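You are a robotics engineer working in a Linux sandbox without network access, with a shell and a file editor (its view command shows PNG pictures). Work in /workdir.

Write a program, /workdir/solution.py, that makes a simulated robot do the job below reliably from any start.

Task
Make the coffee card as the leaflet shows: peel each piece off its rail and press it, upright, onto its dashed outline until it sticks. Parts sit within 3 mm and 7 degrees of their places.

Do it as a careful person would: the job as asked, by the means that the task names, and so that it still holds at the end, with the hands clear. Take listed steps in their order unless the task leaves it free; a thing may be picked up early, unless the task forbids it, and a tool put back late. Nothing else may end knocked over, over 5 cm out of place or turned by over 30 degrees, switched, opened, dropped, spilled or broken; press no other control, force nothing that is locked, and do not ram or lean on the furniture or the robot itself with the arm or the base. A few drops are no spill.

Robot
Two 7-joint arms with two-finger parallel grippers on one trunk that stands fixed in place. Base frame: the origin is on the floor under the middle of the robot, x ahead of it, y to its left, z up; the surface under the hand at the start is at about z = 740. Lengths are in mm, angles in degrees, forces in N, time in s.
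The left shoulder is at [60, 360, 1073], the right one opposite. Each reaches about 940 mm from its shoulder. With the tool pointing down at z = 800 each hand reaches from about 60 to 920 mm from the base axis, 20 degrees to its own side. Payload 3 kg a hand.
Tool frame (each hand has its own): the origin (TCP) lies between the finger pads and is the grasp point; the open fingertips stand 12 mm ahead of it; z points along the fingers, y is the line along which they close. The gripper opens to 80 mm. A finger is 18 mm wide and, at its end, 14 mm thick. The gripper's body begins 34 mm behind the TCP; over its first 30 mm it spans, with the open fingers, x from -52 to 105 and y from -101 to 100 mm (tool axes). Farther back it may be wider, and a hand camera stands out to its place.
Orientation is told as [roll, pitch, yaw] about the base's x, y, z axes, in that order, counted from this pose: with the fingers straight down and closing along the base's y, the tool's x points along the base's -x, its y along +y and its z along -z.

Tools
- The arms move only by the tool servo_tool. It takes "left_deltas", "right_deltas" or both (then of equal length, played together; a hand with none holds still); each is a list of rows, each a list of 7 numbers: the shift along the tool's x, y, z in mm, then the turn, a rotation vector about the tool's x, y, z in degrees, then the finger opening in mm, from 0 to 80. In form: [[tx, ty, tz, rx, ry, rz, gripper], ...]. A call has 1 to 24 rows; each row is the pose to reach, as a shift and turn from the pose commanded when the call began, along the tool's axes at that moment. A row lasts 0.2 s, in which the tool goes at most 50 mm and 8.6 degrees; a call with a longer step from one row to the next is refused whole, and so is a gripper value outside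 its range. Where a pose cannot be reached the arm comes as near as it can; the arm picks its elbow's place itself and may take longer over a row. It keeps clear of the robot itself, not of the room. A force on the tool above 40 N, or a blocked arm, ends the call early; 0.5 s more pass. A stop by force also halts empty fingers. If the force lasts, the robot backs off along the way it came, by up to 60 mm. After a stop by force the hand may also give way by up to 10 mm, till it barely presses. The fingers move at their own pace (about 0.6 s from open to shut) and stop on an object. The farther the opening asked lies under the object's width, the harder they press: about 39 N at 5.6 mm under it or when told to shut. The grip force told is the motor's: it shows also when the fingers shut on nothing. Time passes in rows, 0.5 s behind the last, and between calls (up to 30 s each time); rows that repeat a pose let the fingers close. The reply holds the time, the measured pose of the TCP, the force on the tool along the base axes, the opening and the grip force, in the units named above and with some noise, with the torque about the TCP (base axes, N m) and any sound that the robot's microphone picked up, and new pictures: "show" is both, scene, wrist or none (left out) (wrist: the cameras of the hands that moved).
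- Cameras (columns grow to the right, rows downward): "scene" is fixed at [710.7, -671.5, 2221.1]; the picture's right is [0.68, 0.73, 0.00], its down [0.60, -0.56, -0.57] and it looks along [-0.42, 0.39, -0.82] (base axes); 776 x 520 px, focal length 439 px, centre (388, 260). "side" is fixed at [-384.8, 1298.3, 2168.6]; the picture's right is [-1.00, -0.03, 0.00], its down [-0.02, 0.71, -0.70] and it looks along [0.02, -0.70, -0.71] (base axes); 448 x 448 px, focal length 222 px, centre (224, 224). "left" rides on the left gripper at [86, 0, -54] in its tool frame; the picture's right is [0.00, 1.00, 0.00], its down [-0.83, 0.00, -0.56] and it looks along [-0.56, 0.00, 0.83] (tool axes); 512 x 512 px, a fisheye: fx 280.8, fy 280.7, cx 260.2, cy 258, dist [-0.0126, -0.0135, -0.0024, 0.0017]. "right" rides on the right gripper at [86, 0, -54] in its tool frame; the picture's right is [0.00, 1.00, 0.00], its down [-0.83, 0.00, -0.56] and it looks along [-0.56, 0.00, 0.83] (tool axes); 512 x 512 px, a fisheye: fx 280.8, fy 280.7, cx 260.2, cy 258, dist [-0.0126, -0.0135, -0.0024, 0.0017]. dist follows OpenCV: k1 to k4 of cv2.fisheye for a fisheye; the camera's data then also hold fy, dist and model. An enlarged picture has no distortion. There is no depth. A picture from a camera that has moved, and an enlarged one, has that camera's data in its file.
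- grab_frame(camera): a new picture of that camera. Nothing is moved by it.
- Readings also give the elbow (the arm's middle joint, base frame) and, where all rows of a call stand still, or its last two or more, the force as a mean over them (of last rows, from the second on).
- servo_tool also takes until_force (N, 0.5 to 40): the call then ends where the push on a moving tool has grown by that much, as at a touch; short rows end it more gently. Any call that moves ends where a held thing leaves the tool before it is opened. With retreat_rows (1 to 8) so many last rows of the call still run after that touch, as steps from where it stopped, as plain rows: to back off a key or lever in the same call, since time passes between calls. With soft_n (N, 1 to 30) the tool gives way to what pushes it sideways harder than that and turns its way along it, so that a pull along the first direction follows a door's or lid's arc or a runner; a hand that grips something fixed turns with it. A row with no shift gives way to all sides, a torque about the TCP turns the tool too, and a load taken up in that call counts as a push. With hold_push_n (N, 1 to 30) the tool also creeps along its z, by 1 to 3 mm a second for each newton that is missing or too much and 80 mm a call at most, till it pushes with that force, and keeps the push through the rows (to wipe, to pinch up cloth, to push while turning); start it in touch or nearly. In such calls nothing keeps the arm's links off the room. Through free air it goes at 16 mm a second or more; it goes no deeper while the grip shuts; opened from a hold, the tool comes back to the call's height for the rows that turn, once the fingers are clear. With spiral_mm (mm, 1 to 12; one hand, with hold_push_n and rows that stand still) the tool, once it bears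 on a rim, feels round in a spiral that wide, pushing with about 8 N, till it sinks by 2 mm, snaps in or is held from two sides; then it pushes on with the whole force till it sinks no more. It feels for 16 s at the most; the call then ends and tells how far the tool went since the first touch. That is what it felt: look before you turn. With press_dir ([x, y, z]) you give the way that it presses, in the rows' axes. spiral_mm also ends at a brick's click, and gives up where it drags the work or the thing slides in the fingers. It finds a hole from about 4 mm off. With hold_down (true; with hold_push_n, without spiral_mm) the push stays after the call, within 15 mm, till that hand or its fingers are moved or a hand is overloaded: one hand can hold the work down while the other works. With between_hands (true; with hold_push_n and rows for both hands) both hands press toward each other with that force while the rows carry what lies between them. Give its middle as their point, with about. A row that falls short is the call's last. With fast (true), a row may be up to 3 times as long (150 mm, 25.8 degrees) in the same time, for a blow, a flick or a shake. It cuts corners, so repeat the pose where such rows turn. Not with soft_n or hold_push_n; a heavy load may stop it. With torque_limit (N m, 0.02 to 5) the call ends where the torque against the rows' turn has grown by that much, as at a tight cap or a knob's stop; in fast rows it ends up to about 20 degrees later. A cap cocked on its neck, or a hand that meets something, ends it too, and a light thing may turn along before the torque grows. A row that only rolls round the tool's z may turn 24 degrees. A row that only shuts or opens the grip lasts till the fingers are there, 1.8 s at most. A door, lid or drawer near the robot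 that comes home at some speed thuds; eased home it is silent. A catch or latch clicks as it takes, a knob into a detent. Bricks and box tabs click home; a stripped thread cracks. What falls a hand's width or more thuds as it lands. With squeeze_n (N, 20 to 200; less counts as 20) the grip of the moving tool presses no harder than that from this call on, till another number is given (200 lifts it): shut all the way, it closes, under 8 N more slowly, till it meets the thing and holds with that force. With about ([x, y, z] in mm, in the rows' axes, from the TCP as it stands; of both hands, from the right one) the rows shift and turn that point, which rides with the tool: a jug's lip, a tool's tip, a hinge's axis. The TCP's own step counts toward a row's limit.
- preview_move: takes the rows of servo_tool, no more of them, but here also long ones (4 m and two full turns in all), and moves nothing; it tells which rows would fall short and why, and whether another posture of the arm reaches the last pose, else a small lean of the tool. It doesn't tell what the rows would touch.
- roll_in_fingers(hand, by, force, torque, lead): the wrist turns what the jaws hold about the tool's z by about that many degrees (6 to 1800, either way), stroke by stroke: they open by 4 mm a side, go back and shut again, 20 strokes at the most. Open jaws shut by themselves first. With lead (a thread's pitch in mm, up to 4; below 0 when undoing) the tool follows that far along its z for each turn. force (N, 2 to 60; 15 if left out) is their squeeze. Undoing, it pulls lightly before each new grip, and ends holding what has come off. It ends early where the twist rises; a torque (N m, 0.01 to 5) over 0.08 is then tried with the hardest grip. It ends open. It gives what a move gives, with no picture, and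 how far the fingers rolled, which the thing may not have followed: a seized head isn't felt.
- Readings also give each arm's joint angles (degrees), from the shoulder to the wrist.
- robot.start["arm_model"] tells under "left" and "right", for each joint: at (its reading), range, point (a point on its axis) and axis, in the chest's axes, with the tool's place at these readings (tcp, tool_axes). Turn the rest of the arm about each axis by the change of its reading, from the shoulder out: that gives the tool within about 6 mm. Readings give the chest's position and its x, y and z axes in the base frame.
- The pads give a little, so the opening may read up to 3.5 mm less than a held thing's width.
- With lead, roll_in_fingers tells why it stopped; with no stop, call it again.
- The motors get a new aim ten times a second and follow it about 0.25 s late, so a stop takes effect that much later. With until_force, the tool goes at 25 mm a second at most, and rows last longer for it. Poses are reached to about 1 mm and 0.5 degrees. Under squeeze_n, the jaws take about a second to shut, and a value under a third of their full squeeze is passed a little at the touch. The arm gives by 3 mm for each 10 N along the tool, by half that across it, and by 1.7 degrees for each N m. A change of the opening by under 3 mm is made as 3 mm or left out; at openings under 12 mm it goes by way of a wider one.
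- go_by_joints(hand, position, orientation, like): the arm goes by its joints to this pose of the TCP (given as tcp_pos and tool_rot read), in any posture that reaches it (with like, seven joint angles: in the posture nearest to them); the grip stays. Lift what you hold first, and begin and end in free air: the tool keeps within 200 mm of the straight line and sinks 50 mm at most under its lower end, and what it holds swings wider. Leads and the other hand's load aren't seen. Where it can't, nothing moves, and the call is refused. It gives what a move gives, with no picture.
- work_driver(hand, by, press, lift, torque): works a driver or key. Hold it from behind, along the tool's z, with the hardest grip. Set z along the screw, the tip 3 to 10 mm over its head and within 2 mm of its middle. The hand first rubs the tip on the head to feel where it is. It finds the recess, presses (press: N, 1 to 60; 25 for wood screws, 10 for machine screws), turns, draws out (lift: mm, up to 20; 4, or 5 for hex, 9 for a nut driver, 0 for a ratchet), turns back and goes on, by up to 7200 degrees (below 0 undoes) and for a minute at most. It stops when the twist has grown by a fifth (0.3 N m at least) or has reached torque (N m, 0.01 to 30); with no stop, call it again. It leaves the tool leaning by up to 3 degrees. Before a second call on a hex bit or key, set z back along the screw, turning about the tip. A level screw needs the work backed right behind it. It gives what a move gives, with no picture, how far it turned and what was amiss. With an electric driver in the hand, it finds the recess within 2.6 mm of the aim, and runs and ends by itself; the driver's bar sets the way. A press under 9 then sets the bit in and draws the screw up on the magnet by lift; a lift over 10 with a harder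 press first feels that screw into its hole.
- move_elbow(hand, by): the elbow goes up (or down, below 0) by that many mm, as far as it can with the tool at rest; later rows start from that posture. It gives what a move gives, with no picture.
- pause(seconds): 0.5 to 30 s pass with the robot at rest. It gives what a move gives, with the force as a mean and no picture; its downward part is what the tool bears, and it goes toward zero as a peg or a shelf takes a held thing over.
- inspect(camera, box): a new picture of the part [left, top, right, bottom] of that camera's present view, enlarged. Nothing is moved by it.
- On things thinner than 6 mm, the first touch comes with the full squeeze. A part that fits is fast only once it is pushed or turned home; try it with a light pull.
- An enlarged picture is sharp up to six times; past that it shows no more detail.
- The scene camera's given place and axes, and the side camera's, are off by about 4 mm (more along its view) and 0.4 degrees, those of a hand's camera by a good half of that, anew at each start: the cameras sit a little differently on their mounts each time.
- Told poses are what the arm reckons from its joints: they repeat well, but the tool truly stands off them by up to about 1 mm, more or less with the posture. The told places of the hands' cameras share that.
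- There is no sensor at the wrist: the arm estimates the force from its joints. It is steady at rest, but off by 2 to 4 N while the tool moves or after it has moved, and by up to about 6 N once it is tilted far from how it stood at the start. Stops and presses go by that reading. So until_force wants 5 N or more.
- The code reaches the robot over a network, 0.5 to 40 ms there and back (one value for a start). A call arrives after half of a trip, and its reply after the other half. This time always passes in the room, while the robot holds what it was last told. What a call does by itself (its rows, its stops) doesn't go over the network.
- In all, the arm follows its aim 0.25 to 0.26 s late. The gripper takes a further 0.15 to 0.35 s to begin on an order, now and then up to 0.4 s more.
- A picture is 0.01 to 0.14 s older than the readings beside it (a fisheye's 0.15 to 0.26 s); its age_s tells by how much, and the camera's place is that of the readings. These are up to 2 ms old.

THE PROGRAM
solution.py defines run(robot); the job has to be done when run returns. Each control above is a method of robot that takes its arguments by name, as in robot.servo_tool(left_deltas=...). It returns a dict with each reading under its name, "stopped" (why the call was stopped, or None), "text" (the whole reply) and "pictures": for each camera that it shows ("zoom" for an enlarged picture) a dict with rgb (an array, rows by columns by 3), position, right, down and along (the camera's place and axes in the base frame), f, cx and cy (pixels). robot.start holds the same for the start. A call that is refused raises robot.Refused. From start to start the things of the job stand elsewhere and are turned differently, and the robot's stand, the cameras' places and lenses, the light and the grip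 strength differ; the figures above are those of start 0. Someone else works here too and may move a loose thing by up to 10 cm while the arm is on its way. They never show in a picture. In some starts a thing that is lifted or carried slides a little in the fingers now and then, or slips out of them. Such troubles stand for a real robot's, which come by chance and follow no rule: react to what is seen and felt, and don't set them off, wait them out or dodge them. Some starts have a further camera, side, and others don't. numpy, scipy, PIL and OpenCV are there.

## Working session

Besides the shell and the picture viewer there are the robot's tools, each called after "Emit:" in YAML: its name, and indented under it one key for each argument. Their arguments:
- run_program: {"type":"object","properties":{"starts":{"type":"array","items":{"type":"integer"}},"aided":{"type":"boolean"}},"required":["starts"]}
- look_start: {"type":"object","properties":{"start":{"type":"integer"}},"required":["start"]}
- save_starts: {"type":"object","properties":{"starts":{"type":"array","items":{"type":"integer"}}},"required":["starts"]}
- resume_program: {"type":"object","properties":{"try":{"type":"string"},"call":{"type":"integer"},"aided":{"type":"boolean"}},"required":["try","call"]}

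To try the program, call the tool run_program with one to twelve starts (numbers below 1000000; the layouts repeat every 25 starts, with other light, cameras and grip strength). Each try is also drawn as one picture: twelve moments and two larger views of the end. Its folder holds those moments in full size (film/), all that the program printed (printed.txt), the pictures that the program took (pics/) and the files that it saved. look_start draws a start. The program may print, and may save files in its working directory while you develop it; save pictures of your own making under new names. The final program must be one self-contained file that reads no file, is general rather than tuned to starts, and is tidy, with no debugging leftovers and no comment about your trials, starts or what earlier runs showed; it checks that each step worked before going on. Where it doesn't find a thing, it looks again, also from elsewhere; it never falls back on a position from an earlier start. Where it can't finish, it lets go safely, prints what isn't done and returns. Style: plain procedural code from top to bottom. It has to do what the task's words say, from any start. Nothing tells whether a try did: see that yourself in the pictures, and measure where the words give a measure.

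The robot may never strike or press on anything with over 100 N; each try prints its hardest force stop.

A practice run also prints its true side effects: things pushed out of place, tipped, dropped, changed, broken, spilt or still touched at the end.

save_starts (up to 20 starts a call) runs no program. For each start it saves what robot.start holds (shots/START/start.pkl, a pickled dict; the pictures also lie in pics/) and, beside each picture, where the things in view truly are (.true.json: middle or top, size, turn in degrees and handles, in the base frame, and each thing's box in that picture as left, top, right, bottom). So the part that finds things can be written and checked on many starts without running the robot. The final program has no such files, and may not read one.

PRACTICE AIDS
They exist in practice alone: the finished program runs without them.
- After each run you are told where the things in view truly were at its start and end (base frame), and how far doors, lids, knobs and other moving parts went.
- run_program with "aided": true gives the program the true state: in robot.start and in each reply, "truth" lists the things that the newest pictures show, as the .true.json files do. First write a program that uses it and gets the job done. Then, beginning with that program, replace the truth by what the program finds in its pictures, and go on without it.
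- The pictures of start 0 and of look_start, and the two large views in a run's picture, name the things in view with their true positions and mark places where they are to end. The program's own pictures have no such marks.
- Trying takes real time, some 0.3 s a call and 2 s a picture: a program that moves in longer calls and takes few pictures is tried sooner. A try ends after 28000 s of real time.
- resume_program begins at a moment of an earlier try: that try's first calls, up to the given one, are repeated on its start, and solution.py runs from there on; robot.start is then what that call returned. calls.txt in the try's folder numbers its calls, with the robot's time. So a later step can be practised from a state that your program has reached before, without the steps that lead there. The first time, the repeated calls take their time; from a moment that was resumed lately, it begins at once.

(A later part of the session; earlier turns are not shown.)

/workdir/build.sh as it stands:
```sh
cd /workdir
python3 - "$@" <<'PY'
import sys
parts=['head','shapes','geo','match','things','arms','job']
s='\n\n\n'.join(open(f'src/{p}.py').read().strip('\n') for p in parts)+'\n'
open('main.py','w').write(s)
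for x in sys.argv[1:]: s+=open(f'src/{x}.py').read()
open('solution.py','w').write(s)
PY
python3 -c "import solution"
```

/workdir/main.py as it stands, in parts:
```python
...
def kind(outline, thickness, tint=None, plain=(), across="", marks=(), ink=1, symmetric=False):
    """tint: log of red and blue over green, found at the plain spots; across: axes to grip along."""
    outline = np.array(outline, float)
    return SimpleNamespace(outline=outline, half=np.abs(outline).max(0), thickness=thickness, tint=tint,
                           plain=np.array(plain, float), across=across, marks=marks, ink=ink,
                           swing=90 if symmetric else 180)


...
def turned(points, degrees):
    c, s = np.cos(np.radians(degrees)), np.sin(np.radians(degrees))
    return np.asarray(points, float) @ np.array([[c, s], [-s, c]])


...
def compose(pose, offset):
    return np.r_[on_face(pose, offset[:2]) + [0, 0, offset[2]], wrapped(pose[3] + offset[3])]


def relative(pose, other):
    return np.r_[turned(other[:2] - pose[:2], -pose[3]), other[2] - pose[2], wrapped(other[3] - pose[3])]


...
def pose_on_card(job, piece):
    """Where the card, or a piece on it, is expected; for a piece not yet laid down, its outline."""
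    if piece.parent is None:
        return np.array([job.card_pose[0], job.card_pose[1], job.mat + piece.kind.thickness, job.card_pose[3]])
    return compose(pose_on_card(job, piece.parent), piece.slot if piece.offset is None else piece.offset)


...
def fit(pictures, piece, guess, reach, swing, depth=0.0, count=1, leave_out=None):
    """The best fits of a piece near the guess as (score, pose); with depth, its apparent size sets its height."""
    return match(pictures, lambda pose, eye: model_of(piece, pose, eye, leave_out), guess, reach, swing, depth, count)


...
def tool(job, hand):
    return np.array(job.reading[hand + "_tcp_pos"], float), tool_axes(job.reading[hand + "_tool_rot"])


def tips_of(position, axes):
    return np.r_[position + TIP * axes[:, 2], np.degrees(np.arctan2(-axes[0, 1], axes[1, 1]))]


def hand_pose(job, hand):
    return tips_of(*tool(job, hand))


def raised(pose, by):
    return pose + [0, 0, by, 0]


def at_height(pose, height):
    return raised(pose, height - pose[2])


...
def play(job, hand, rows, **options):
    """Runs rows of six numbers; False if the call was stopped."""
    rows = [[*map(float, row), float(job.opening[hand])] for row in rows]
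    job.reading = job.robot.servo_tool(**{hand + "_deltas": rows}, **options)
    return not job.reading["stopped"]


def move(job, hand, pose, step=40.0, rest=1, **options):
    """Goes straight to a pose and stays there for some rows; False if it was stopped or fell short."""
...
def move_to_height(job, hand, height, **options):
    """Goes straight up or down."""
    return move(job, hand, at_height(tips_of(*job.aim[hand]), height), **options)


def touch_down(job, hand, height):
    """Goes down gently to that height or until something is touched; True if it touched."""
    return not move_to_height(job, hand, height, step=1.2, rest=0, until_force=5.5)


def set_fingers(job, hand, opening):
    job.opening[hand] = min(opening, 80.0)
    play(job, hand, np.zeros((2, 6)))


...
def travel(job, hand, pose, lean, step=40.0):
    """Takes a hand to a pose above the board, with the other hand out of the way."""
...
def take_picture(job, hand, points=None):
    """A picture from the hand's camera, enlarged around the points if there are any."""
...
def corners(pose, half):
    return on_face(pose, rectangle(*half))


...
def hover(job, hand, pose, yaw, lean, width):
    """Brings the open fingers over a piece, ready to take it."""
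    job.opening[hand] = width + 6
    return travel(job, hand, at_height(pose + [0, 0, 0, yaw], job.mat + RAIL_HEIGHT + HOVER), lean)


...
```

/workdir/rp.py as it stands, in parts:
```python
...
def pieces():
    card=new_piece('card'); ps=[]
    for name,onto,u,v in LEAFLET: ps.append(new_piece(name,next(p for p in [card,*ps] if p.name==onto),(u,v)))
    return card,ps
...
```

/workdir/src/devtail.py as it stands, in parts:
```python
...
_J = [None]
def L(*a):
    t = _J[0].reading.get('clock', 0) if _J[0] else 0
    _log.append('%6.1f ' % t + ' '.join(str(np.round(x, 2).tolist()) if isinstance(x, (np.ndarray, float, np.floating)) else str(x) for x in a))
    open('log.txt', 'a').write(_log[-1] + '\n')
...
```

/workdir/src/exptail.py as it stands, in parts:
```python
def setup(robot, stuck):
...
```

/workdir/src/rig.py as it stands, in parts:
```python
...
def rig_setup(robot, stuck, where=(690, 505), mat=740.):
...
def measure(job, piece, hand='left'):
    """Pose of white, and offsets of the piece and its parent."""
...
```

Emit:
resume_program:
  try: "036_start6"
  call: 230

```text
start 6: the program ran to its end; ended at 1081 s after 491 calls; force stops 0; side effects: none; picture: runs/039_start6/film.png
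truly, at the start (base frame, mm): tan ribbed panel middle [680.0, 285.0, 760.0], turned -90.0 degrees; white lower panel middle [585.0, 285.0, 760.0], turned -90.0 degrees; red cup cutout middle [595.0, -165.0, 761.0], turned -90.0 degrees; steam cutout middle [680.0, -166.0, 761.0], turned -90.0 degrees; teal cup cutout middle [595.0, -220.0, 761.0], turned -90.0 degrees; steam cutout middle [680.0, -221.0, 761.0], turned -90.0 degrees; yellow cup cutout middle [595.0, -110.0, 761.0], turned -90.0 degrees; steam cutout middle [680.0, -111.0, 761.0], turned -90.0 degrees; oval coffee label middle [770.0, 330.0, 761.0], turned -90.0 degrees; pink greeting banner middle [770.0, 240.0, 761.0], turned -90.0 degrees; green project board middle [680.0, 60.0, 749.0], turned -90.0 degrees; large brown card middle [680.0, 60.0, 751.0], turned -90.0 degrees
truly, at the end (base frame, mm): tan ribbed panel middle [679.0, 285.0, 760.0], turned -90.0 degrees; white lower panel middle [647.0, 500.0, 742.0], turned -94.0 degrees; red cup cutout middle [657.0, 565.0, 744.0], turned -95.0 degrees; steam cutout middle [680.0, -166.0, 761.0], turned -90.0 degrees; small heart cutout middle [648.0, 436.0, 747.0], turned -94.0 degrees; teal cup cutout middle [651.0, 472.0, 744.0], turned -94.0 degrees; steam cutout middle [680.0, -221.0, 761.0], turned -90.0 degrees; small heart cutout middle [651.0, 473.0, 747.0], turned -94.0 degrees; yellow cup cutout middle [648.0, 435.0, 744.0], turned -94.0 degrees; steam cutout middle [680.0, -111.0, 761.0], turned -90.0 degrees; oval coffee label middle [653.0, 518.0, 744.0], turned -94.0 degrees; pink greeting banner middle [769.0, 240.0, 761.0], turned -90.0 degrees; large brown card middle [678.0, 498.0, 740.0], turned -94.0 degrees; green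 project board middle [680.0, 60.0, 749.0], turned -90.0 degrees
down [660.17835911 503.99977337 741.10001889 -89.4       ]
state at 370.8
d0.0 ok/1.3 ok/0.4 ok/-0.7 ok/-0.5
d0.5 ok/3.5 ok/1.7 ok/-0.3 ok/2.9
d1.0 ok/1.9 ok/2.1 ok/1.4 ok/2.0
d1.5 ok/5.3 ok/5.0 ok/4.6 ok/4.3
d2.0 ok/4.7 ok/5.4 ok/4.2 ok/5.0
d3.0 ok/6.4 ok/5.9 ok/5.3 ok/5.8
d4.0 ok/7.1 ok/8.3 ok/7.0 ok/9.0
d6.0 ok/11.4 ok/10.6 ok/12.3 ok/13.4
```

```bash
cd /workdir && grep -v "fit\|held" runs/039_start6/log.txt | sed -n 10,52p | cut -c1-125; grep -n " 370.8 s" runs/039_start6/calls.txt
```

```text
 370.8   calibrate ...
 370.8   calibrate => True [0.93] [-2.22, -1.01, -0.22]
 374.5          l 15 [660.0, 505.5, 799.9, -90.0] err [-0.0, 0.5, -0.1, 0.0] F [-2.3, 0.6, 0.0] gap 80.1 0.2  
 376.1          l 5 [663.6, 522.7, 772.9, -90.0] err [-0.1, 0.2, -0.1, 0.0] F [-1.9, -0.2, -2.7] gap 60.1 0.1  
 378.3          l 2 [663.6, 522.7, 772.9, -90.0] err [-0.1, 0.2, -0.1, 0.0] F [-1.9, -0.4, -2.7] gap 0.0 29.8  
 379.0          l 1 [665.0, 522.7, 754.3, -90.0] err [0.6, 0.4, 0.3, -0.1] F [-2.2, -0.4, -1.1] gap 0.0 29.9  
 380.6          l 5 [664.6, 522.6, 747.6, -90.0] err [0.2, 0.3, -0.4, -0.1] F [-1.3, -0.4, -0.2] gap 0.0 30.5  
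 383.1          l 10 [664.6, 522.7, 745.9, -90.0] err [0.2, 0.4, 0.2, -0.1] F [-1.2, -0.4, 1.1] gap 0.0 30.0  
 384.2          l 3 [664.4, 521.5, 746.9, -90.0] err [0.0, -0.8, -0.3, -0.1] F [-1.6, -0.4, -0.5] gap 0.0 30.3  
 385.2          l 2 [664.4, 521.8, 753.8, -90.0] err [0.0, -0.3, -0.2, -0.1] F [-0.8, 0.8, -2.5] gap 0.0 30.6  
 386.5          l 2 [664.4, 521.8, 753.9, -90.0] err [0.0, -0.3, -0.1, -0.1] F [-0.7, 0.7, -2.6] gap 33.0 0.0  
 388.1          l 5 [664.5, 521.7, 744.8, -90.0] err [0.1, -0.6, 0.8, -0.1] F [-1.3, 0.9, -0.4] gap 33.0 0.1  
 390.4          l 9 [670.0, 522.0, 744.1, -90.0] err [-0.1, -0.3, 0.1, -0.1] F [-1.3, 0.4, -2.0] gap 33.0 0.1  
 391.3          l 2 [667.9, 523.0, 745.2, -90.0] err [0.0, 0.7, 0.2, -0.1] F [-1.5, -0.8, -0.8] gap 33.0 0.0  
 392.3          l 2 [666.3, 522.0, 751.8, -90.0] err [-0.1, -0.3, -0.2, -0.1] F [-1.7, 1.6, 0.0] gap 33.0 0.1  
 393.6          l 4 [664.3, 522.5, 773.3, -90.0] err [-0.1, 0.2, 0.3, -0.1] F [-1.4, 1.1, -1.1] gap 60.1 0.2  
 393.6 PROBE oval moved 2.54 slips [0.02] off [-0.45, -0.89, 0.0, -0.29]
 395.8          l 5 [667.6, 569.8, 773.1, -90.5] err [0.1, 0.1, 0.1, -0.3] F [-0.5, -1.4, -2.0] gap 60.1 0.0  
 398.2          l 2 [667.6, 569.8, 773.2, -90.5] err [0.1, 0.1, 0.2, -0.3] F [-0.4, -1.4, -1.9] gap 0.0 30.6  
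 399.0          l 1 [668.7, 569.7, 757.2, -90.5] err [0.4, 0.2, 0.2, -0.4] F [-0.6, 0.2, -1.9] gap 0.0 30.2  
 400.5          l 5 [668.4, 569.4, 750.8, -90.5] err [0.1, -0.1, -0.2, -0.4] F [-0.9, 1.7, 1.1] gap 0.0 29.9  
 403.1          l 10 [668.5, 569.1, 748.9, -90.5] err [0.2, -0.4, 0.2, -0.4] F [-1.9, 0.6, 1.5] gap 0.0 29.9  
 404.2          l 3 [668.3, 569.2, 750.1, -90.5] err [0.0, -0.3, -0.1, -0.4] F [-3.0, 0.0, 0.4] gap 0.0 30.5  
 405.1          l 2 [668.5, 569.7, 756.9, -90.5] err [0.2, 0.3, -0.1, -0.4] F [-1.9, 0.1, -2.3] gap 0.0 30.2  
 406.5          l 2 [668.5, 569.7, 756.9, -90.0] err [0.2, 0.3, -0.1, 0.1] F [-2.0, -0.6, -2.5] gap 18.9 0.0  
 408.0          l 5 [668.4, 569.1, 747.0, -90.0] err [0.1, -0.4, 0.0, 0.1] F [-1.2, -0.9, 0.4] gap 18.9 0.0  
 410.1          l 8 [662.4, 569.5, 746.8, -90.0] err [-0.3, 0.0, -0.2, 0.1] F [-1.2, 0.7, -1.7] gap 18.9 0.0  
 411.1          l 2 [664.9, 569.4, 747.6, -90.0] err [-0.0, -0.1, -0.4, 0.1] F [-1.3, 0.0, -2.1] gap 18.9 0.0  
 412.0          l 2 [666.2, 569.6, 754.9, -90.0] err [-0.1, 0.1, -0.1, 0.1] F [-1.1, 1.3, -2.4] gap 18.9 0.1  
 413.9          l 4 [668.3, 569.2, 772.9, -90.3] err [-0.1, -0.3, -0.1, -0.2] F [-0.2, -1.0, -1.0] gap 60.5 0.0  
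 413.9 PROBE heart moved 2.53 slips [0.01, 0.01] off [0.14, 0.78, 0.0, 0.93]
 416.5          l 7 [666.0, 477.0, 773.5, -89.7] err [0.1, 0.3, 0.5, 0.0] F [-0.7, 0.0, -1.8] gap 60.5 0.1  
 419.0          l 2 [666.0, 477.0, 773.4, -89.7] err [0.1, 0.3, 0.4, 0.0] F [-0.9, -0.1, -1.9] gap 0.0 30.1  
 419.7          l 1 [665.8, 477.2, 756.9, -88.7] err [0.1, 0.8, -0.1, -0.3] F [-0.7, 0.1, 0.2] gap 0.0 30.4  
 421.2          l 5 [665.5, 476.4, 750.7, -88.7] err [-0.2, 0.0, -0.3, -0.3] F [-3.0, 0.4, -0.3] gap 0.0 30.3  
 423.8          l 10 [666.3, 476.3, 748.9, -88.7] err [0.6, -0.1, 0.2, -0.3] F [-1.4, 0.5, -1.0] gap 0.0 30.0  
 424.9          l 3 [665.3, 476.6, 750.1, -88.7] err [-0.4, 0.2, -0.1, -0.3] F [-0.9, 0.4, -1.7] gap 0.0 30.3  
 425.9          l 2 [665.7, 476.7, 756.8, -88.7] err [0.1, 0.3, -0.2, -0.3] F [-1.7, 0.7, -2.0] gap 0.0 30.2  
 427.2          l 2 [665.7, 476.6, 756.8, -88.7] err [0.1, 0.2, -0.2, -0.3] F [-1.8, 0.8, -1.9] gap 18.9 0.1  
 428.7          l 5 [665.6, 476.5, 747.0, -88.7] err [-0.1, 0.1, 0.0, -0.3] F [-1.2, 1.3, 0.9] gap 18.9 0.1  
 430.9          l 8 [660.8, 476.2, 747.0, -88.7] err [0.6, -0.0, 0.0, -0.3] F [-0.4, 0.8, 0.3] gap 18.9 0.0  
 431.8          l 2 [661.9, 475.6, 748.1, -88.7] err [-0.5, -0.7, 0.1, -0.3] F [-0.8, 0.7, -0.6] gap 18.9 0.1  
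 432.7          l 2 [664.4, 476.5, 755.0, -88.8] err [0.7, 0.2, 0.0, -0.4] F [-0.9, 0.2, -1.5] gap 18.9 0.1  
239:239 370.8 s servo_tool
240:240 370.8 s grab_frame
```

```bash
cd /workdir && cat > src/exp1.py <<'EOF'


def run(robot):
    r = robot.start; p0 = np.array(r['left_tcp_pos'])
    def go(rows, label):
        nonlocal p0
        out = []
        for _ in range(8):
            r = robot.servo_tool(left_deltas=[[0, 0, float(z), 0, 0, 0, 80.] for z in rows]); p = np.array(r['left_tcp_pos'])
            out.append('%.1f,%.1f,%.1f' % tuple(p - p0)); p0 = p
        print(label, ' '.join(out))
    go([0, 0, 0], 'zero')
    go([0.02] * 3, '0.02')
    go([0.1] * 3, '0.1')
    go([0.3] * 3, '0.3')
    go([1] * 3, '1')
    go([-1] * 3, '-1')
    go([3] * 3, '3')
    go([1, 2, 2, 1, 0, 0, 0], 'there and back')
    go([0.3, 0, 0, 0], 'small there and back')
    go([-0.5] * 12, 'long rest')
EOF
sh build.sh devtail exptail rig exp1
```

```text
(no output)
```

Emit:
resume_program:
  try: "039_start6"
  call: 240

```text
start 6: the program ran to its end; ended at 484 s after 80 calls; force stops 0; side effects: none; picture: runs/040_start6/film.png
truly, at the start (base frame, mm): tan ribbed panel middle [680.0, 285.0, 760.0], turned -90.0 degrees; white lower panel middle [585.0, 285.0, 760.0], turned -90.0 degrees; red cup cutout middle [595.0, -165.0, 761.0], turned -90.0 degrees; steam cutout middle [680.0, -166.0, 761.0], turned -90.0 degrees; teal cup cutout middle [595.0, -220.0, 761.0], turned -90.0 degrees; steam cutout middle [680.0, -221.0, 761.0], turned -90.0 degrees; yellow cup cutout middle [595.0, -110.0, 761.0], turned -90.0 degrees; steam cutout middle [680.0, -111.0, 761.0], turned -90.0 degrees; oval coffee label middle [770.0, 330.0, 761.0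], turned -90.0 degrees; pink greeting banner middle [770.0, 240.0, 761.0], turned -90.0 degrees; green project board middle [680.0, 60.0, 749.0], turned -90.0 degrees; large brown card middle [680.0, 60.0, 751.0], turned -90.0 degrees
truly, at the end (base frame, mm): tan ribbed panel middle [679.0, 285.0, 760.0], turned -90.0 degrees; white lower panel middle [660.0, 505.0, 742.0], turned -90.0 degrees; red cup cutout middle [665.0, 570.0, 744.0], turned -91.0 degrees; steam cutout middle [680.0, -166.0, 761.0], turned -90.0 degrees; small heart cutout middle [665.0, 442.0, 747.0], turned -90.0 degrees; teal cup cutout middle [665.0, 477.0, 744.0], turned -90.0 degrees; steam cutout middle [680.0, -221.0, 761.0], turned -90.0 degrees; yellow cup cutout middle [665.0, 440.0, 744.0], turned -90.0 degrees; steam cutout middle [680.0, -111.0, 761.0], turned -90.0 degrees; oval coffee label middle [664.0, 524.0, 744.0], turned -90.0 degrees; pink greeting banner middle [769.0, 240.0, 761.0], turned -90.0 degrees; large brown card middle [690.0, 505.0, 740.0], turned -90.0 degrees
zero 0.0,0.0,0.0 0.0,0.0,0.0 0.0,0.0,0.0 0.0,0.0,0.0 0.0,0.0,0.0 0.0,0.0,0.0 0.0,0.0,0.0 0.0,0.0,0.0
0.02 0.0,0.0,0.0 0.0,0.0,0.0 0.0,0.0,0.0 0.0,0.0,0.0 0.0,0.0,0.0 0.0,0.0,0.0 0.0,0.0,0.0 0.0,0.0,0.0
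0.1 0.0,0.0,0.0 0.0,0.0,0.0 0.0,0.0,0.0 0.0,0.0,0.0 0.0,0.0,0.0 0.0,0.0,0.0 0.0,0.0,0.0 0.0,0.0,0.0
0.3 -0.1,0.1,-1.0 0.1,0.0,0.1 0.0,0.0,0.0 0.0,0.0,0.0 0.2,0.1,-0.7 0.0,0.0,0.0 0.0,0.0,0.0 -0.2,-0.1,-1.2
1 0.2,-0.1,-1.1 -0.2,0.1,-1.2 0.1,-0.1,-0.9 0.0,0.0,-0.7 0.1,0.0,-1.3 0.0,-0.1,-1.1 -0.1,-0.1,-0.8 0.1,0.2,-1.1
-1 -0.2,0.0,1.1 0.0,0.1,1.0 0.2,-0.4,1.0 -0.1,0.2,1.0 0.0,0.0,1.2 -0.1,0.2,1.0 0.1,-0.2,0.8 -0.1,0.1,1.0
3 0.1,0.1,-3.0 0.0,-0.3,-2.2 0.0,0.3,-3.9 0.0,0.0,-2.7 0.0,0.0,-3.4 0.0,-0.3,-2.7 0.2,0.2,-2.8 -0.1,0.1,-3.1
there and back 0.0,0.1,0.0 0.1,0.0,-0.2 -0.1,0.1,-0.1 0.0,0.1,-0.1 0.0,0.0,0.0 0.1,0.1,0.6 0.1,0.0,-0.5 -0.1,0.1,-0.1
small there and back 0.0,0.0,-0.1 0.0,0.0,0.0 0.0,0.0,0.0 0.0,0.0,0.0 0.0,0.0,0.0 0.0,0.0,0.0 0.0,0.0,0.0 0.0,0.0,0.0
long rest 0.0,0.0,1.0 0.0,0.0,0.0 0.3,0.1,0.9 0.0,0.0,0.0 0.1,-0.2,1.2 0.0,0.0,0.0 -0.4,-0.1,0.8 0.0,0.0,0.0
```

```bash
cd /workdir && cat >> src/rig.py <<'EOF'


def rows_along(job, hand, offsets):
    """Rows at base-frame offsets from the present aim; the aim is tracked without correction."""
    position, axes = job.aim[hand]
    ok = play(job, hand, [np.r_[axes.T @ o, 0, 0, 0] for o in offsets])
    job.aim[hand] = (position + offsets[-1], axes)
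    return ok


def tap(job, piece, zs, script, hand='left'):
    """script: list of calls, each a list of depths below the surface."""
    spot = at_height(pose_on_card(job, piece), zs)
    set_fingers(job, hand, 0.0)
    move(job, hand, raised(spot, 8), step=20.0, rest=0)
    move(job, hand, raised(spot, 2), step=4.0, rest=3)
    inward = job.shoulder[hand][:2] - spot[:2]
    direction = np.array([*0.28 * inward / np.linalg.norm(inward), -1])
    idle = np.array(job.reading[hand + "_ft_force"]); out = []
    for depths in script:
        now = zs - tips_of(*job.aim[hand])[2]
        rows_along(job, hand, [(d - now) * direction for d in depths])
        if depths[-1] > -0.5: out.append((job.reading[hand + "_ft_force"][2] - idle[2], hand_pose(job, hand)[2] - zs))
    move_to_height(job, hand, spot[2] + 8, step=5.0, rest=0)
    return out


def shove(job, piece, sign, by, hand='left'):
    pose = pose_on_card(job, piece); width = 2 * piece.kind.half[1]
    along = np.r_[turned([0, sign], pose[3]), 0, 0]
    set_fingers(job, hand, width + 7); g = at_height(pose, pose[2] - 1.9)
    move(job, hand, g, step=3., rest=1)
    gap = job.reading[hand + '_finger_gap']
    move(job, hand, g + along * ((gap - width) / 2 + by), step=1.0, rest=1)
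    move(job, hand, raised(g, 8), step=4., rest=0)
    return along[:2]


def trials(job, piece, plan, hand='left'):
    before = measure(job, piece); spot = pose_on_card(job, piece)
    set_fingers(job, hand, 0.0); move(job, hand, raised(spot, 8), step=20.0, rest=0); move(job, hand, raised(spot, 2), step=4.0, rest=2)
    touch_down(job, hand, spot[2] - 6); move_to_height(job, hand, spot[2] - 1.5, step=1., rest=3); zs = hand_pose(job, hand)[2]
    print(piece.name, 'surface', round(zs - spot[2], 2)); move_to_height(job, hand, spot[2] + 8, step=5.0, rest=0)
    sign, fresh = 1, False
    for label, script, n in [('warm', [[-1.5, 0.5] + [0.5] * 6, [-2]], 2)] + plan:
        out = []
        for _ in range(n):
            f = tap(job, piece, zs, script)
            white = job.pieces[0]; spot = relative(pose_on_card(job, white), pose_on_card(job, piece)); w0 = pose_on_card(job, piece)
            along = shove(job, piece, sign, 2.8)
            after = measure(job, piece)
            if after is None or before is None: out.append('?'); before = after; continue
            wm = (compose(pose_on_card(job, white), spot) - w0)[:2] @ along
            slips = [(a - b)[1] * sign for a, b in zip(after, before)]
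            bonded = wm > 0.45 or (len(slips) > 1 and slips[0] > 0.6)
            L('TRIAL', label, 'sign', sign, 'white', wm, 'slips', np.array(slips), 'off', piece.offset - piece.slot, 'F', np.array(f))
            out.append(('' if fresh else '~') + ('+' if bonded else 'X') + ('c' if len(slips) > 1 and slips[0] > 0.6 else '') + ('%.0f' % f[-1][0] if f else '') + ('n' if f and f[-1][1] > 0.15 else ''))
            fresh = slips[-1] > 0.5
            if bonded: sign = -sign
            off = (piece.offset - piece.slot)[1]
            if fresh and off * sign > -0.3 and abs(off + sign) > 0.8:
                shove(job, piece, -sign, abs(off + sign)); after = measure(job, piece)
            elif not bonded and label == 'warm': sign = -sign
            before = after
        print(label, ' '.join(out)); L('RESULT', label, ' '.join(out))
EOF
cat > src/exp1.py <<'EOF'


def run(robot):
    job = setup(robot, (0, 2, 3, 4, 6, 10, 11, 12))
    hover(job, 'left', pose_on_card(job, job.pieces[6]), 0, 0., 50)
    one = lambda d, n=6: [[-1.5, d] + [d] * n, [-2]]
    for i in (6, 11):
        trials(job, job.pieces[i], [('d%.1f' % d, one(d), 6) for d in (0.2, 0.6, 1.2, 2.5, 5)])
EOF
sh build.sh devtail exptail rig exp1
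```

```text
(no output)
```

Emit:
resume_program:
  try: "035_start6"
  call: 204

```text
start 6: the program ran to its end; ended at 1468 s after 861 calls; force stops 0; side effects: none; picture: runs/041_start6/film.png
truly, at the start (base frame, mm): tan ribbed panel middle [680.0, 285.0, 760.0], turned -90.0 degrees; white lower panel middle [585.0, 285.0, 760.0], turned -90.0 degrees; red cup cutout middle [595.0, -165.0, 761.0], turned -90.0 degrees; steam cutout middle [680.0, -166.0, 761.0], turned -90.0 degrees; teal cup cutout middle [595.0, -220.0, 761.0], turned -90.0 degrees; steam cutout middle [680.0, -221.0, 761.0], turned -90.0 degrees; yellow cup cutout middle [595.0, -110.0, 761.0], turned -90.0 degrees; steam cutout middle [680.0, -111.0, 761.0], turned -90.0 degrees; oval coffee label middle [770.0, 330.0, 761.0], turned -90.0 degrees; pink greeting banner middle [770.0, 240.0, 761.0], turned -90.0 degrees; green project board middle [680.0, 60.0, 749.0], turned -90.0 degrees; large brown card middle [680.0, 60.0, 751.0], turned -90.0 degrees
truly, at the end (base frame, mm): tan ribbed panel middle [679.0, 285.0, 760.0], turned -90.0 degrees; white lower panel middle [647.0, 61.0, 753.0], turned -89.0 degrees; red cup cutout middle [652.0, 126.0, 755.0], turned -90.0 degrees; steam cutout middle [680.0, -166.0, 761.0], turned -90.0 degrees; small heart cutout middle [653.0, -3.0, 758.0], turned -89.0 degrees; teal cup cutout middle [640.0, 32.0, 755.0], turned -102.0 degrees; steam cutout middle [680.0, -221.0, 761.0], turned -90.0 degrees; small heart cutout middle [641.0, 34.0, 758.0], turned -103.0 degrees; yellow cup cutout middle [654.0, -4.0, 755.0], turned -90.0 degrees; steam cutout middle [680.0, -111.0, 761.0], turned -90.0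 degrees; small heart cutout middle [652.0, 127.0, 758.0], turned -90.0 degrees; oval coffee label middle [651.0, 79.0, 755.0], turned -90.0 degrees; pink greeting banner middle [769.0, 240.0, 761.0], turned -90.0 degrees; large brown card middle [679.0, 61.0, 751.0], turned -90.0 degrees; green project board middle [680.0, 60.0, 749.0], turned -90.0 degrees; coffee card leaflet middle [961.0, 103.0, 873.0], turned -91.0 degrees
oval surface 0.0
warm ~+2 +2
d0.2 +0 ~+1 +1n ~+0 +0 +2
d0.6 +-0 ~X1 X1 +-0 +1 +1
d1.2 X4 +3 +3 +1 ~+2 +4
d2.5 ~+5 +5 ~+3 ~+6 ~+6 +6
d5.0 +8 +9 +9 X7 X9 X8
heart surface -0.1
warm ~+c2 ~+c1n
d0.2 ~+c-1 ~+c0 ~+c1n ~+c-1 ~+c1n ~+c1n
d0.6 ~+c0n ~+c2 ~+3 ~+c3 ~+-1 ~+c3
d1.2 ~+c4 ~+c4 ~+c2 ~+c2 ~+c3 ~+c1n
d2.5 ~+c3 ~+c6n ~+4 ~+c5 ~+c5 ~X2
d5.0 X8 +c9 ~+c7 ~+c9 ~+8 ~+c9
```

```bash
cd /workdir && grep "TRIAL" runs/041_start6/log.txt | cut -c1-140 | awk 'NR<=32 || NR>=55' | sed 's/TRIAL //; s/, 0.0,/,/'
```

```text
 356.1 warm sign 1 white 0.5 slips [2.43] off [-0.61, 1.7, -1.23] F [[1.7, 0.0]]
 372.4 warm sign -1 white 1.22 slips [2.19] off [-0.85, -0.49, -0.17] F [[1.9, 0.1]]
 388.1 d0.2 sign 1 white 1.31 slips [-0.03] off [-0.84, -0.52, -0.13] F [[0.1, 0.1]]
 404.1 d0.2 sign -1 white 1.01 slips [2.19] off [-0.85, -2.71, -0.21] F [[0.6, -0.1]]
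 420.2 d0.2 sign 1 white 0.98 slips [-0.07] off [-0.8, -2.78, -0.29] F [[1.3, 0.2]]
 436.2 d0.2 sign -1 white 1.04 slips [1.77] off [-0.95, -4.54, 0.2] F [[0.4, 0.0]]
 452.0 d0.2 sign 1 white 1.23 slips [1.59] off [-1.07, -2.95, -0.2] F [[0.5, 0.0]]
 477.7 d0.2 sign -1 white 1.54 slips [1.19] off [-0.86, -0.77, -0.99] F [[1.6, 0.1]]
 493.5 d0.6 sign 1 white 1.12 slips [0.01] off [-0.85, -0.76, -0.98] F [[-0.1, 0.0]]
 509.6 d0.6 sign -1 white 0.15 slips [2.83] off [-0.8, -3.59, -1.64] F [[1.3, 0.0]]
 535.4 d0.6 sign -1 white 0.06 slips [2.79] off [-0.76, -1.86, -1.29] F [[0.8, 0.0]]
 560.8 d0.6 sign -1 white 0.92 slips [2.37] off [-0.56, -1.66, -1.14] F [[-0.3, 0.1]]
 577.0 d0.6 sign 1 white 1.25 slips [1.95] off [-0.83, 0.29, -2.04] F [[1.3, 0.0]]
 593.0 d0.6 sign -1 white 1.24 slips [2.74] off [-0.72, -2.45, -2.93] F [[1.2, 0.1]]
 609.2 d1.2 sign 1 white 0.01 slips [2.24] off [-0.4, -0.22, -2.13] F [[3.5, -0.4]]
 625.1 d1.2 sign 1 white 1.24 slips [1.51] off [-0.42, 1.29, -2.42] F [[3.0, -0.2]]
 640.9 d1.2 sign -1 white 0.99 slips [2.31] off [-0.35, -1.02, -2.55] F [[3.2, -0.0]]
 656.7 d1.2 sign 1 white 0.76 slips [0.47] off [-0.44, -0.55, -2.79] F [[1.5, -0.1]]
 672.7 d1.2 sign -1 white 0.74 slips [2.3] off [-0.57, -2.85, -2.34] F [[1.8, -0.1]]
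 688.9 d1.2 sign 1 white 0.99 slips [0.03] off [-0.52, -2.82, -2.44] F [[3.5, -0.2]]
 705.0 d2.5 sign -1 white 1.14 slips [2.06] off [-0.41, -4.88, -3.39] F [[4.7, -0.1]]
 721.0 d2.5 sign 1 white 1.52 slips [0.27] off [-0.4, -4.61, -3.32] F [[5.4, -0.3]]
 736.9 d2.5 sign -1 white 2.84 slips [0.05] off [-0.4, -4.66, -3.29] F [[3.3, -0.2]]
 752.8 d2.5 sign 1 white 1.07 slips [0.35] off [-0.35, -4.32, -3.26] F [[5.7, -0.1]]
 768.6 d2.5 sign -1 white 1.15 slips [1.87] off [-0.42, -6.19, -3.53] F [[5.7, 0.0]]
 784.7 d2.5 sign 1 white 1.27 slips [1.0] off [-0.22, -5.18, -3.06] F [[5.8, -0.1]]
 811.1 d5.0 sign -1 white 1.11 slips [2.19] off [-0.22, -1.35, -2.75] F [[7.9, -0.3]]
 827.1 d5.0 sign 1 white 1.16 slips [1.14] off [-0.18, -0.21, -2.32] F [[9.4, -0.2]]
 851.8 d5.0 sign -1 white 1.25 slips [2.31] off [-0.4, -1.44, -1.97] F [[9.4, 0.0]]
 868.0 d5.0 sign 1 white 0.41 slips [1.92] off [-0.09, 0.48, -1.32] F [[7.3, 0.0]]
 892.8 d5.0 sign 1 white -0.05 slips [2.13] off [0.27, 1.18, -1.11] F [[9.2, -0.1]]
 917.7 d5.0 sign 1 white 0.09 slips [2.98] off [0.22, 1.07, -0.88] F [[7.6, -0.5]]
1304.9 d2.5 sign 1 white 1.4 slips [0.15, -0.02] off [-0.01, 0.32, 1.04] F [[3.5, 0.0]]
1321.3 d2.5 sign -1 white 1.3 slips [1.94, 0.0] off [-0.02, 0.31, 1.2] F [[5.0, 0.0]]
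1337.1 d2.5 sign 1 white 0.71 slips [1.07, -0.03] off [0.0, 0.28, 1.12] F [[5.0, -0.1]]
1353.0 d2.5 sign -1 white 0.42 slips [-0.02, 2.22] off [-0.16, -1.94, 0.43] F [[2.3, -0.1]]
1377.9 d5.0 sign -1 white -0.24 slips [0.0, 3.52] off [-0.21, -2.55, -0.77] F [[8.1, -0.2]]
1403.2 d5.0 sign -1 white 0.12 slips [2.8, 0.01] off [-0.24, 0.49, -1.11] F [[8.8, -0.1]]
1418.9 d5.0 sign 1 white 1.22 slips [1.46, -0.0] off [-0.23, 0.48, -1.06] F [[7.3, -0.1]]
1435.0 d5.0 sign -1 white 1.18 slips [1.82, -0.02] off [-0.24, 0.5, -1.09] F [[8.8, 0.0]]
1450.9 d5.0 sign 1 white 0.87 slips [0.56, -0.02] off [-0.22, 0.48, -1.13] F [[8.3, -0.1]]
1467.9 d5.0 sign -1 white 0.88 slips [1.6, -0.0] off [-0.24, 0.48, -1.15] F [[9.1, -0.2]]
```

```bash
cd /workdir && cat >> src/rig.py <<'EOF'


def chain_of(piece):
    return (chain_of(piece.parent) if piece.parent else []) + [piece]


def measure2(job, piece, hand='left'):
    """x of each link of the chain at the piece's place."""
    chain = chain_of(piece); job.opening[hand] = 76; job.parked.discard(hand)
    move(job, hand, at_height(pose_on_card(job, piece) + [8, 0, 0, 0], job.mat + 42), step=25., rest=3)
    picture = take_picture(job, hand, corners(pose_on_card(job, job.card), job.card.kind.half + 8))
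    old = [pose_on_card(job, p) for p in chain]; new = []; scores = []
    for p, guess, nxt in zip(chain, old, chain[1:] + [None]):
        for c in p.children: c._s = c.stuck
        sc, w = fit([picture], p, guess, 7, 4 if p.kind.half[0] > 60 else 10, leave_out=nxt)[0]; new.append(w); scores.append(sc)
    job.card_pose = new[0]
    for p, a, b in zip(chain[1:], new, new[1:]): p.offset = relative(a, b)
    moved = np.array([compose(n, relative(o, old[-1]))[0] - old[-1][0] for o, n in zip(old, new)])
    L('M2', np.array(scores), moved)
    return moved


def fence_trials(job, piece, plan, hand='left'):
    measure2(job, piece); measure2(job, piece); spot = pose_on_card(job, piece)
    set_fingers(job, hand, 0.0); move(job, hand, raised(spot, 8), step=20.0, rest=0); move(job, hand, raised(spot, 2), step=4.0, rest=2)
    touch_down(job, hand, spot[2] - 6); move_to_height(job, hand, spot[2] - 1.5, step=1., rest=3); zs = hand_pose(job, hand)[2]
    move_to_height(job, hand, spot[2] + 8, step=5.0, rest=0)
    chain = chain_of(piece)
    for label, script, n in plan:
        out = []
        for _ in range(n):
            # reset: push against the fence until a link gives, then put the loose part back
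            link = getattr(job, 'link', None)
            for _ in range(6):
                if link is not None: break
                shove(job, piece, 1, 4.4); m = measure2(job, piece); d = np.diff(m)
                if d.max() > 0.9: link = int(d.argmax()) + 1
            if link is None: out.append('?'); continue
            off = (chain[link].offset - chain[link].slot)[1] - 0.5
            if abs(off) > 0.8:
                shove(job, piece, -np.sign(off), min(abs(off), 4)); measure2(job, piece)
            move_to_height(job, hand, pose_on_card(job, piece)[2] + 10, step=20., rest=0)
            if callable(script):
                set_fingers(job, hand, 0.0); script(job, hand, at_height(pose_on_card(job, piece), zs)); f = []
            else: f = tap(job, piece, zs, script)
            shove(job, piece, -1, 2.3); m = measure2(job, piece); d = np.abs(np.diff(m))
            job.link = int(d.argmax()) + 1 if d.max() > 0.9 else None
            L('TRIAL', label, 'link', link, m, np.array(f))
            out.append(chain[link].name[0] + ('+' if job.link is None and m[0] < -0.9 else '?' if job.link is None else 'X' + chain[job.link].name[0]) + ('%.0f' % f[-1][0] if f else ''))
        print(label, ' '.join(out)); L('RESULT', label, ' '.join(out))
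EOF
cat > src/exp1.py <<'EOF'


def run(robot):
    job = SimpleNamespace(robot=robot, reading=robot.start, opening={'left': 52.}, lean={'left': 0.}, mat=740.)
    job.aim = {'left': tool(job, 'left')}; _J[0] = job; hand = 'left'
    g = hand_pose(job, hand); d = np.array([432 - g[0], -190, 0, 0])
    move(job, hand, g + d / 2, step=12., rest=0); move(job, hand, g + d, step=12.)
    move_to_height(job, hand, 748, step=6.); touch_down(job, hand, 736); print('down', hand_pose(job, hand))
    set_fingers(job, hand, 62); move_to_height(job, hand, 800, step=8.)
    robot.start = job.reading; print('state at', job.reading['clock'], g[1] - 190)
    job = rig_setup(robot, (0, 2, 3, 4, 6, 10, 11, 12), (432 + 30.5, g[1] - 190))
    travel(job, hand, np.array([440, -110, 800, -90.]), 0.)
    one = lambda d, n=6: [[-1.5, d] + [d] * n, [-2]]
    fence_trials(job, job.pieces[6], [('d0.6', one(0.6), 8), ('old', push, 10), ('d2.5', one(2.5), 8)])
EOF
sh build.sh devtail exptail rig exp1
```

```text
(no output)
```

Emit:
resume_program:
  try: "036_start6"
  call: 230

```text
start 6: the program ran to its end; ended at 1465 s after 691 calls; force stops 0; side effects: none; picture: runs/042_start6/film.png
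truly, at the start (base frame, mm): tan ribbed panel middle [680.0, 285.0, 760.0], turned -90.0 degrees; white lower panel middle [585.0, 285.0, 760.0], turned -90.0 degrees; red cup cutout middle [595.0, -165.0, 761.0], turned -90.0 degrees; steam cutout middle [680.0, -166.0, 761.0], turned -90.0 degrees; teal cup cutout middle [595.0, -220.0, 761.0], turned -90.0 degrees; steam cutout middle [680.0, -221.0, 761.0], turned -90.0 degrees; yellow cup cutout middle [595.0, -110.0, 761.0], turned -90.0 degrees; steam cutout middle [680.0, -111.0, 761.0], turned -90.0 degrees; oval coffee label middle [770.0, 330.0, 761.0], turned -90.0 degrees; pink greeting banner middle [770.0, 240.0, 761.0], turned -90.0 degrees; green project board middle [680.0, 60.0, 749.0], turned -90.0 degrees; large brown card middle [680.0, 60.0, 751.0], turned -90.0 degrees
truly, at the end (base frame, mm): tan ribbed panel middle [681.0, 285.0, 760.0], turned -89.0 degrees; white lower panel middle [483.0, -133.0, 742.0], turned -106.0 degrees; red cup cutout middle [506.0, -72.0, 744.0], turned -106.0 degrees; steam cutout middle [687.0, -166.0, 761.0], turned -89.0 degrees; small heart cutout middle [472.0, -196.0, 747.0], turned -105.0 degrees; teal cup cutout middle [481.0, -162.0, 744.0], turned -106.0 degrees; steam cutout middle [688.0, -221.0, 761.0], turned -89.0 degrees; small heart cutout middle [481.0, -160.0, 747.0], turned -105.0 degrees; yellow cup cutout middle [471.0, -197.0, 744.0], turned -106.0 degrees; steam cutout middle [686.0, -111.0, 761.0], turned -89.0 degrees; small heart cutout middle [506.0, -70.0, 747.0], turned -106.0 degrees; oval coffee label middle [494.0, -116.0, 744.0], turned -112.0 degrees; pink greeting banner middle [771.0, 241.0, 761.0], turned -89.0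 degrees; large brown card middle [513.0, -141.0, 740.0], turned -106.0 degrees; green project board middle [684.0, 60.0, 749.0], turned -89.0 degrees
down [ 431.47847154 -130.52175506  741.10003777  -89.70017453]
state at 363.7 -130.85671915275663
d0.6 ? ? o+2 oXo1 o+2 o+3 o+2 oXo-0
old o+ o+ o+ o+ o+ o+ o+ o+ o+ o+
d2.5 o+5 oXo4 o+4 o+5 oXo6 oXo6 o+5 o+4
```

```bash
cd /workdir && grep "TRIAL\|M2" runs/042_start6/log.txt | cut -c1-110 | sed 's/TRIAL /T /' | awk '{printf "%s\n",$0}' | sed -n '1,200p' | sed 's/M2 \[[^]]*\]//' | awk '{ if ($2=="T") {print line " || " $0; line=""} else {$1=""; line=line $0} }' | cut -c1-330 | sed 's/, /,/g'
```

```text
 [-0.75,-1.1,-1.98] [0.2,0.13,0.15] [4.42,4.53,4.46] [4.62,4.48,4.5] [4.03,4.1,4.07] [3.76,3.73,3.75] [4.66,4.65,4.64] [3.99,3.97,3.98] [4.23,4.21,4.2] [4.23,4.26,4.25] [4.25,4.17,4.19] [3.93,4.0,4.0] [4.36,4.33,4.34] [4.73,4.7,4.71] [2.27,2.34,2.33] [0.07,0.04,4.28] [0.12,0.03,-2.78] [-1.88,-1
 [2.47,2.59,4.36] [-0.05,-0.08,-2.2] [-0.53,-0.47,-2.41] ||  602.2 T d0.6 link 2 [-0.53,-0.47,-2.41] [[0.9,0.1]]
 [-0.07,-0.02,1.62] [-1.92,-2.0,-2.0] ||  630.6 T d0.6 link 2 [-1.92,-2.0,-2.0] [[2.1,0.1]]
 [2.36,2.38,3.47] [-2.64,-2.65,-2.63] ||  658.5 T d0.6 link 2 [-2.64,-2.65,-2.63] [[2.6,0.0]]
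 [2.99,3.0,3.67] [-0.0,0.01,3.61] [-0.14,-0.34,-4.1] [-2.42,-2.22,-2.3] ||  708.6 T d0.6 link 2 [-2.42,-2.22,-2.3] [[1.7,0.3]]
 [2.32,2.29,2.79] [0.26,0.23,3.68] [-0.15,-0.13,-3.85] [-0.64,-0.56,-2.13] ||  758.7 T d0.6 link 2 [-0.64,-0.56,-2.13] [[-0.3,0.2]]
 [-2.08,-2.16,-2.22] ||  781.2 T old link 2 [-2.08,-2.16,-2.22] []
 [2.66,2.66,3.84] [-1.89,-1.88,-1.81] ||  813.8 T old link 2 [-1.89,-1.88,-1.81] []
 [1.92,1.9,3.96] [0.09,0.12,-2.15] [-2.48,-2.51,-2.46] ||  856.9 T old link 2 [-2.48,-2.51,-2.46] []
 [2.17,2.17,4.0] [0.19,0.18,-2.61] [-2.07,-2.09,-2.05] ||  899.9 T old link 2 [-2.07,-2.09,-2.05] []
 [3.03,3.02,4.59] [-0.12,-0.07,-1.45] [-2.33,-2.31,-2.28] ||  942.2 T old link 2 [-2.33,-2.31,-2.28] []
 [2.34,2.3,3.93] [-0.06,-0.19,-1.87] [-2.19,-1.92,-2.0] ||  985.6 T old link 2 [-2.19,-1.92,-2.0] []
 [2.22,2.12,4.02] [0.19,0.08,-1.4] [-2.38,-2.27,-2.3] || 1029.5 T old link 2 [-2.38,-2.27,-2.3] []
 [2.61,2.68,4.64] [0.09,-0.03,-1.81] [-1.93,-1.82,-1.85] || 1072.3 T old link 2 [-1.93,-1.82,-1.85] []
 [2.06,2.04,4.02] [0.19,0.14,-1.9] [-2.47,-2.4,-2.41] || 1115.8 T old link 2 [-2.47,-2.4,-2.41] []
 [2.62,2.56,4.06] [-0.36,-0.3,-1.28] [-1.95,-1.96,-1.95] || 1158.7 T old link 2 [-1.95,-1.96,-1.95] []
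 [2.59,2.58,2.68] [-0.08,-0.05,3.99] [-0.63,-0.51,-4.07] [-1.14,-1.27,-1.49] || 1208.5 T d2.5 link 2 [-1.14,-1.27,-1.49] [[5.3,0.0]]
 [2.59,2.59,2.93] [-0.05,-0.03,3.63] [0.12,0.11,-4.0] [-0.46,-0.43,-2.14] || 1257.4 T d2.5 link 2 [-0.46,-0.43,-2.14] [[4.2,-0.1]]
 [0.24,0.19,0.53] [-2.24,-2.26,-2.26] || 1284.5 T d2.5 link 2 [-2.24,-2.26,-2.26] [[4.5,-0.1]]
 [2.55,2.61,4.55] [-0.0,0.03,-1.69] [-2.01,-2.06,-2.19] || 1322.7 T d2.5 link 2 [-2.01,-2.06,-2.19] [[5.4,0.0]]
 [-0.05,-0.02,4.12] [-0.11,-0.11,-3.88] [0.02,-0.03,-2.16] || 1360.8 T d2.5 link 2 [0.02,-0.03,-2.16] [[5.6,-0.1]]
 [-0.05,0.01,1.82] [-0.4,-0.49,-1.9] || 1388.0 T d2.5 link 2 [-0.4,-0.49,-1.9] [[5.7,0.0]]
 [-0.12,-0.06,1.34] [-1.73,-1.71,-1.72] || 1415.2 T d2.5 link 2 [-1.73,-1.71,-1.72] [[5.4,-0.1]]
 [3.79,3.76,3.75] [1.74,1.72,4.39] [-0.28,-0.16,-2.49] [-2.22,-2.26,-2.28] || 1464.8 T d2.5 link 2 [-2.22,-2.26,-2.28] [[4.4,-0.1]]
```

View /workdir/runs/042_start6/film.png

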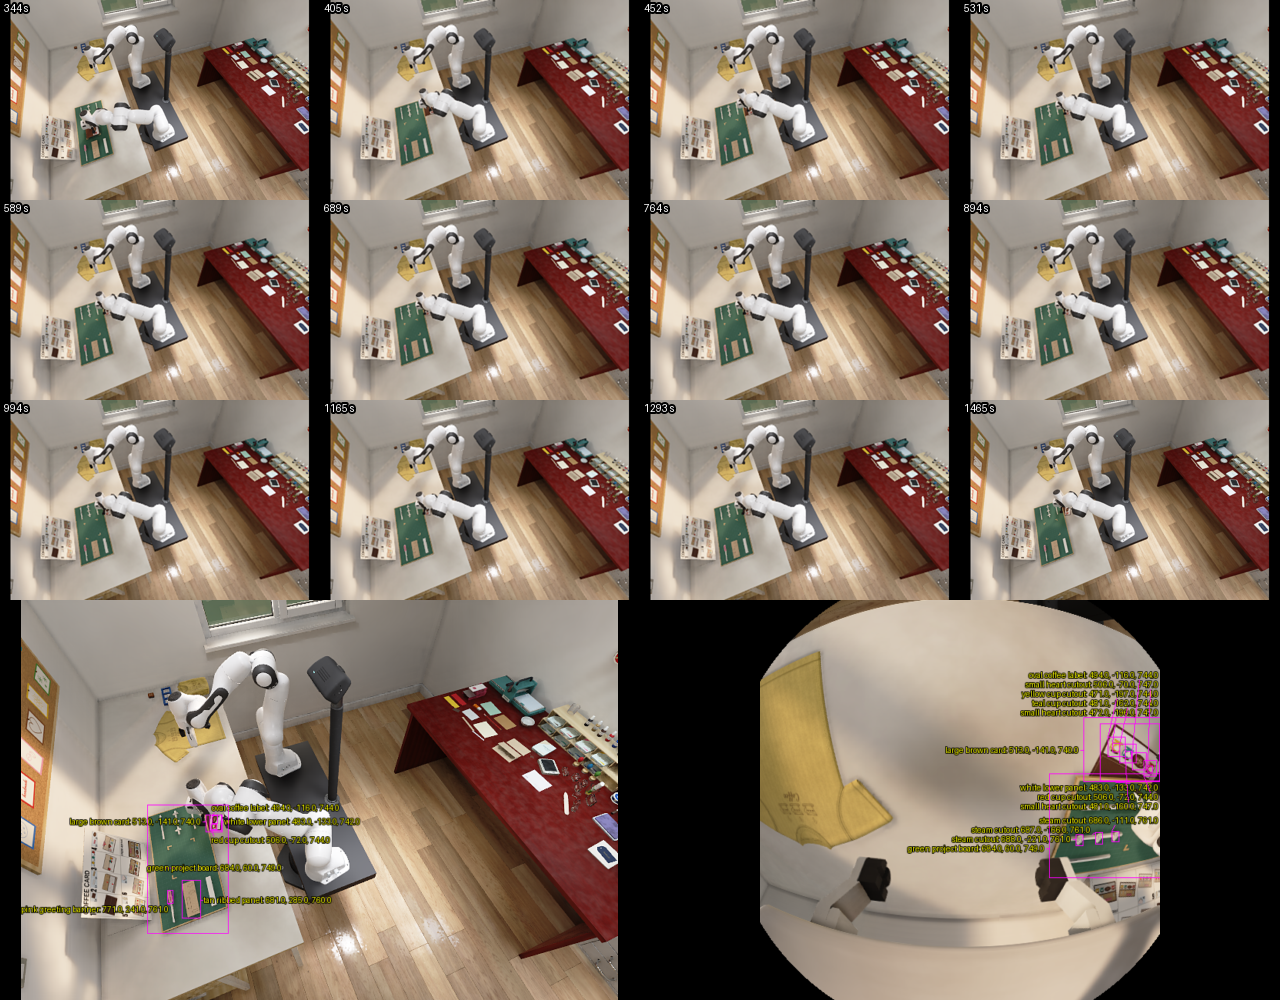

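```bash
cd /workdir && cat > src/exp1.py <<'EOF'


def run(robot):
    job = setup(robot, (0, 2, 3, 4, 6))
    P = job.pieces
    hover(job, 'left', pose_on_card(job, P[6]), 0, 0., 50); measure2(job, P[6]); measure2(job, P[6])
    for i, sign, by in ((2, -1, 1.4), (4, -1, 1.4), (6, 1, 1.2), (3, 1, 1.2), (6, -1, 1.2), (3, -1, 1.2)):
        measure2(job, P[i]); shove(job, P[i], sign, by); print(P[i].name, sign, np.round(measure2(job, P[i]), 2))
EOF
sh build.sh devtail exptail rig exp1
```

```text
(no output)
```

Emit:
resume_program:
  try: "031_start6"
  call: 173

```text
start 6: the program ran to its end; ended at 385 s after 69 calls; force stops 0; side effects: none; picture: runs/043_start6/film.png
truly, at the start (base frame, mm): tan ribbed panel middle [680.0, 285.0, 760.0], turned -90.0 degrees; white lower panel middle [585.0, 285.0, 760.0], turned -90.0 degrees; red cup cutout middle [595.0, -165.0, 761.0], turned -90.0 degrees; steam cutout middle [680.0, -166.0, 761.0], turned -90.0 degrees; teal cup cutout middle [595.0, -220.0, 761.0], turned -90.0 degrees; steam cutout middle [680.0, -221.0, 761.0], turned -90.0 degrees; yellow cup cutout middle [595.0, -110.0, 761.0], turned -90.0 degrees; steam cutout middle [680.0, -111.0, 761.0], turned -90.0 degrees; oval coffee label middle [770.0, 330.0, 761.0], turned -90.0 degrees; pink greeting banner middle [770.0, 240.0, 761.0], turned -90.0 degrees; green project board middle [680.0, 60.0, 749.0], turned -90.0 degrees; large brown card middle [680.0, 60.0, 751.0], turned -90.0 degrees
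truly, at the end (base frame, mm): tan ribbed panel middle [679.0, 285.0, 760.0], turned -90.0 degrees; white lower panel middle [647.0, 60.0, 753.0], turned -90.0 degrees; red cup cutout middle [651.0, 125.0, 755.0], turned -90.0 degrees; steam cutout middle [679.0, -166.0, 761.0], turned -90.0 degrees; small heart cutout middle [759.0, -165.0, 761.0], turned -90.0 degrees; teal cup cutout middle [653.0, 32.0, 755.0], turned -90.0 degrees; steam cutout middle [679.0, -221.0, 761.0], turned -90.0 degrees; small heart cutout middle [759.0, -220.0, 761.0], turned -90.0 degrees; yellow cup cutout middle [653.0, -5.0, 755.0], turned -90.0 degrees; steam cutout middle [679.0, -111.0, 761.0], turned -90.0 degrees; small heart cutout middle [759.0, -110.0, 761.0], turned -90.0 degrees; oval coffee label middle [652.0, 79.0, 755.0], turned -90.0 degrees; pink greeting banner middle [769.0, 240.0, 761.0], turned -90.0 degrees; large brown card middle [679.0, 61.0, 751.0], turned -90.0 degrees; green project board middle [679.0, 60.0, 749.0], turned -90.0 degrees; coffee card leaflet middle [961.0, 103.0, 873.0], turned -91.0 degrees
yellow cup -1 [-0.03 -0.18 -0.21]
red cup -1 [-0.47 -0.5  -2.33]
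oval 1 [0.89 0.72 0.75]
teal cup 1 [0.03 0.07 0.03]
oval -1 [-0.16 -0.18 -1.11]
teal cup -1 [-0.96 -0.92 -0.87]
```

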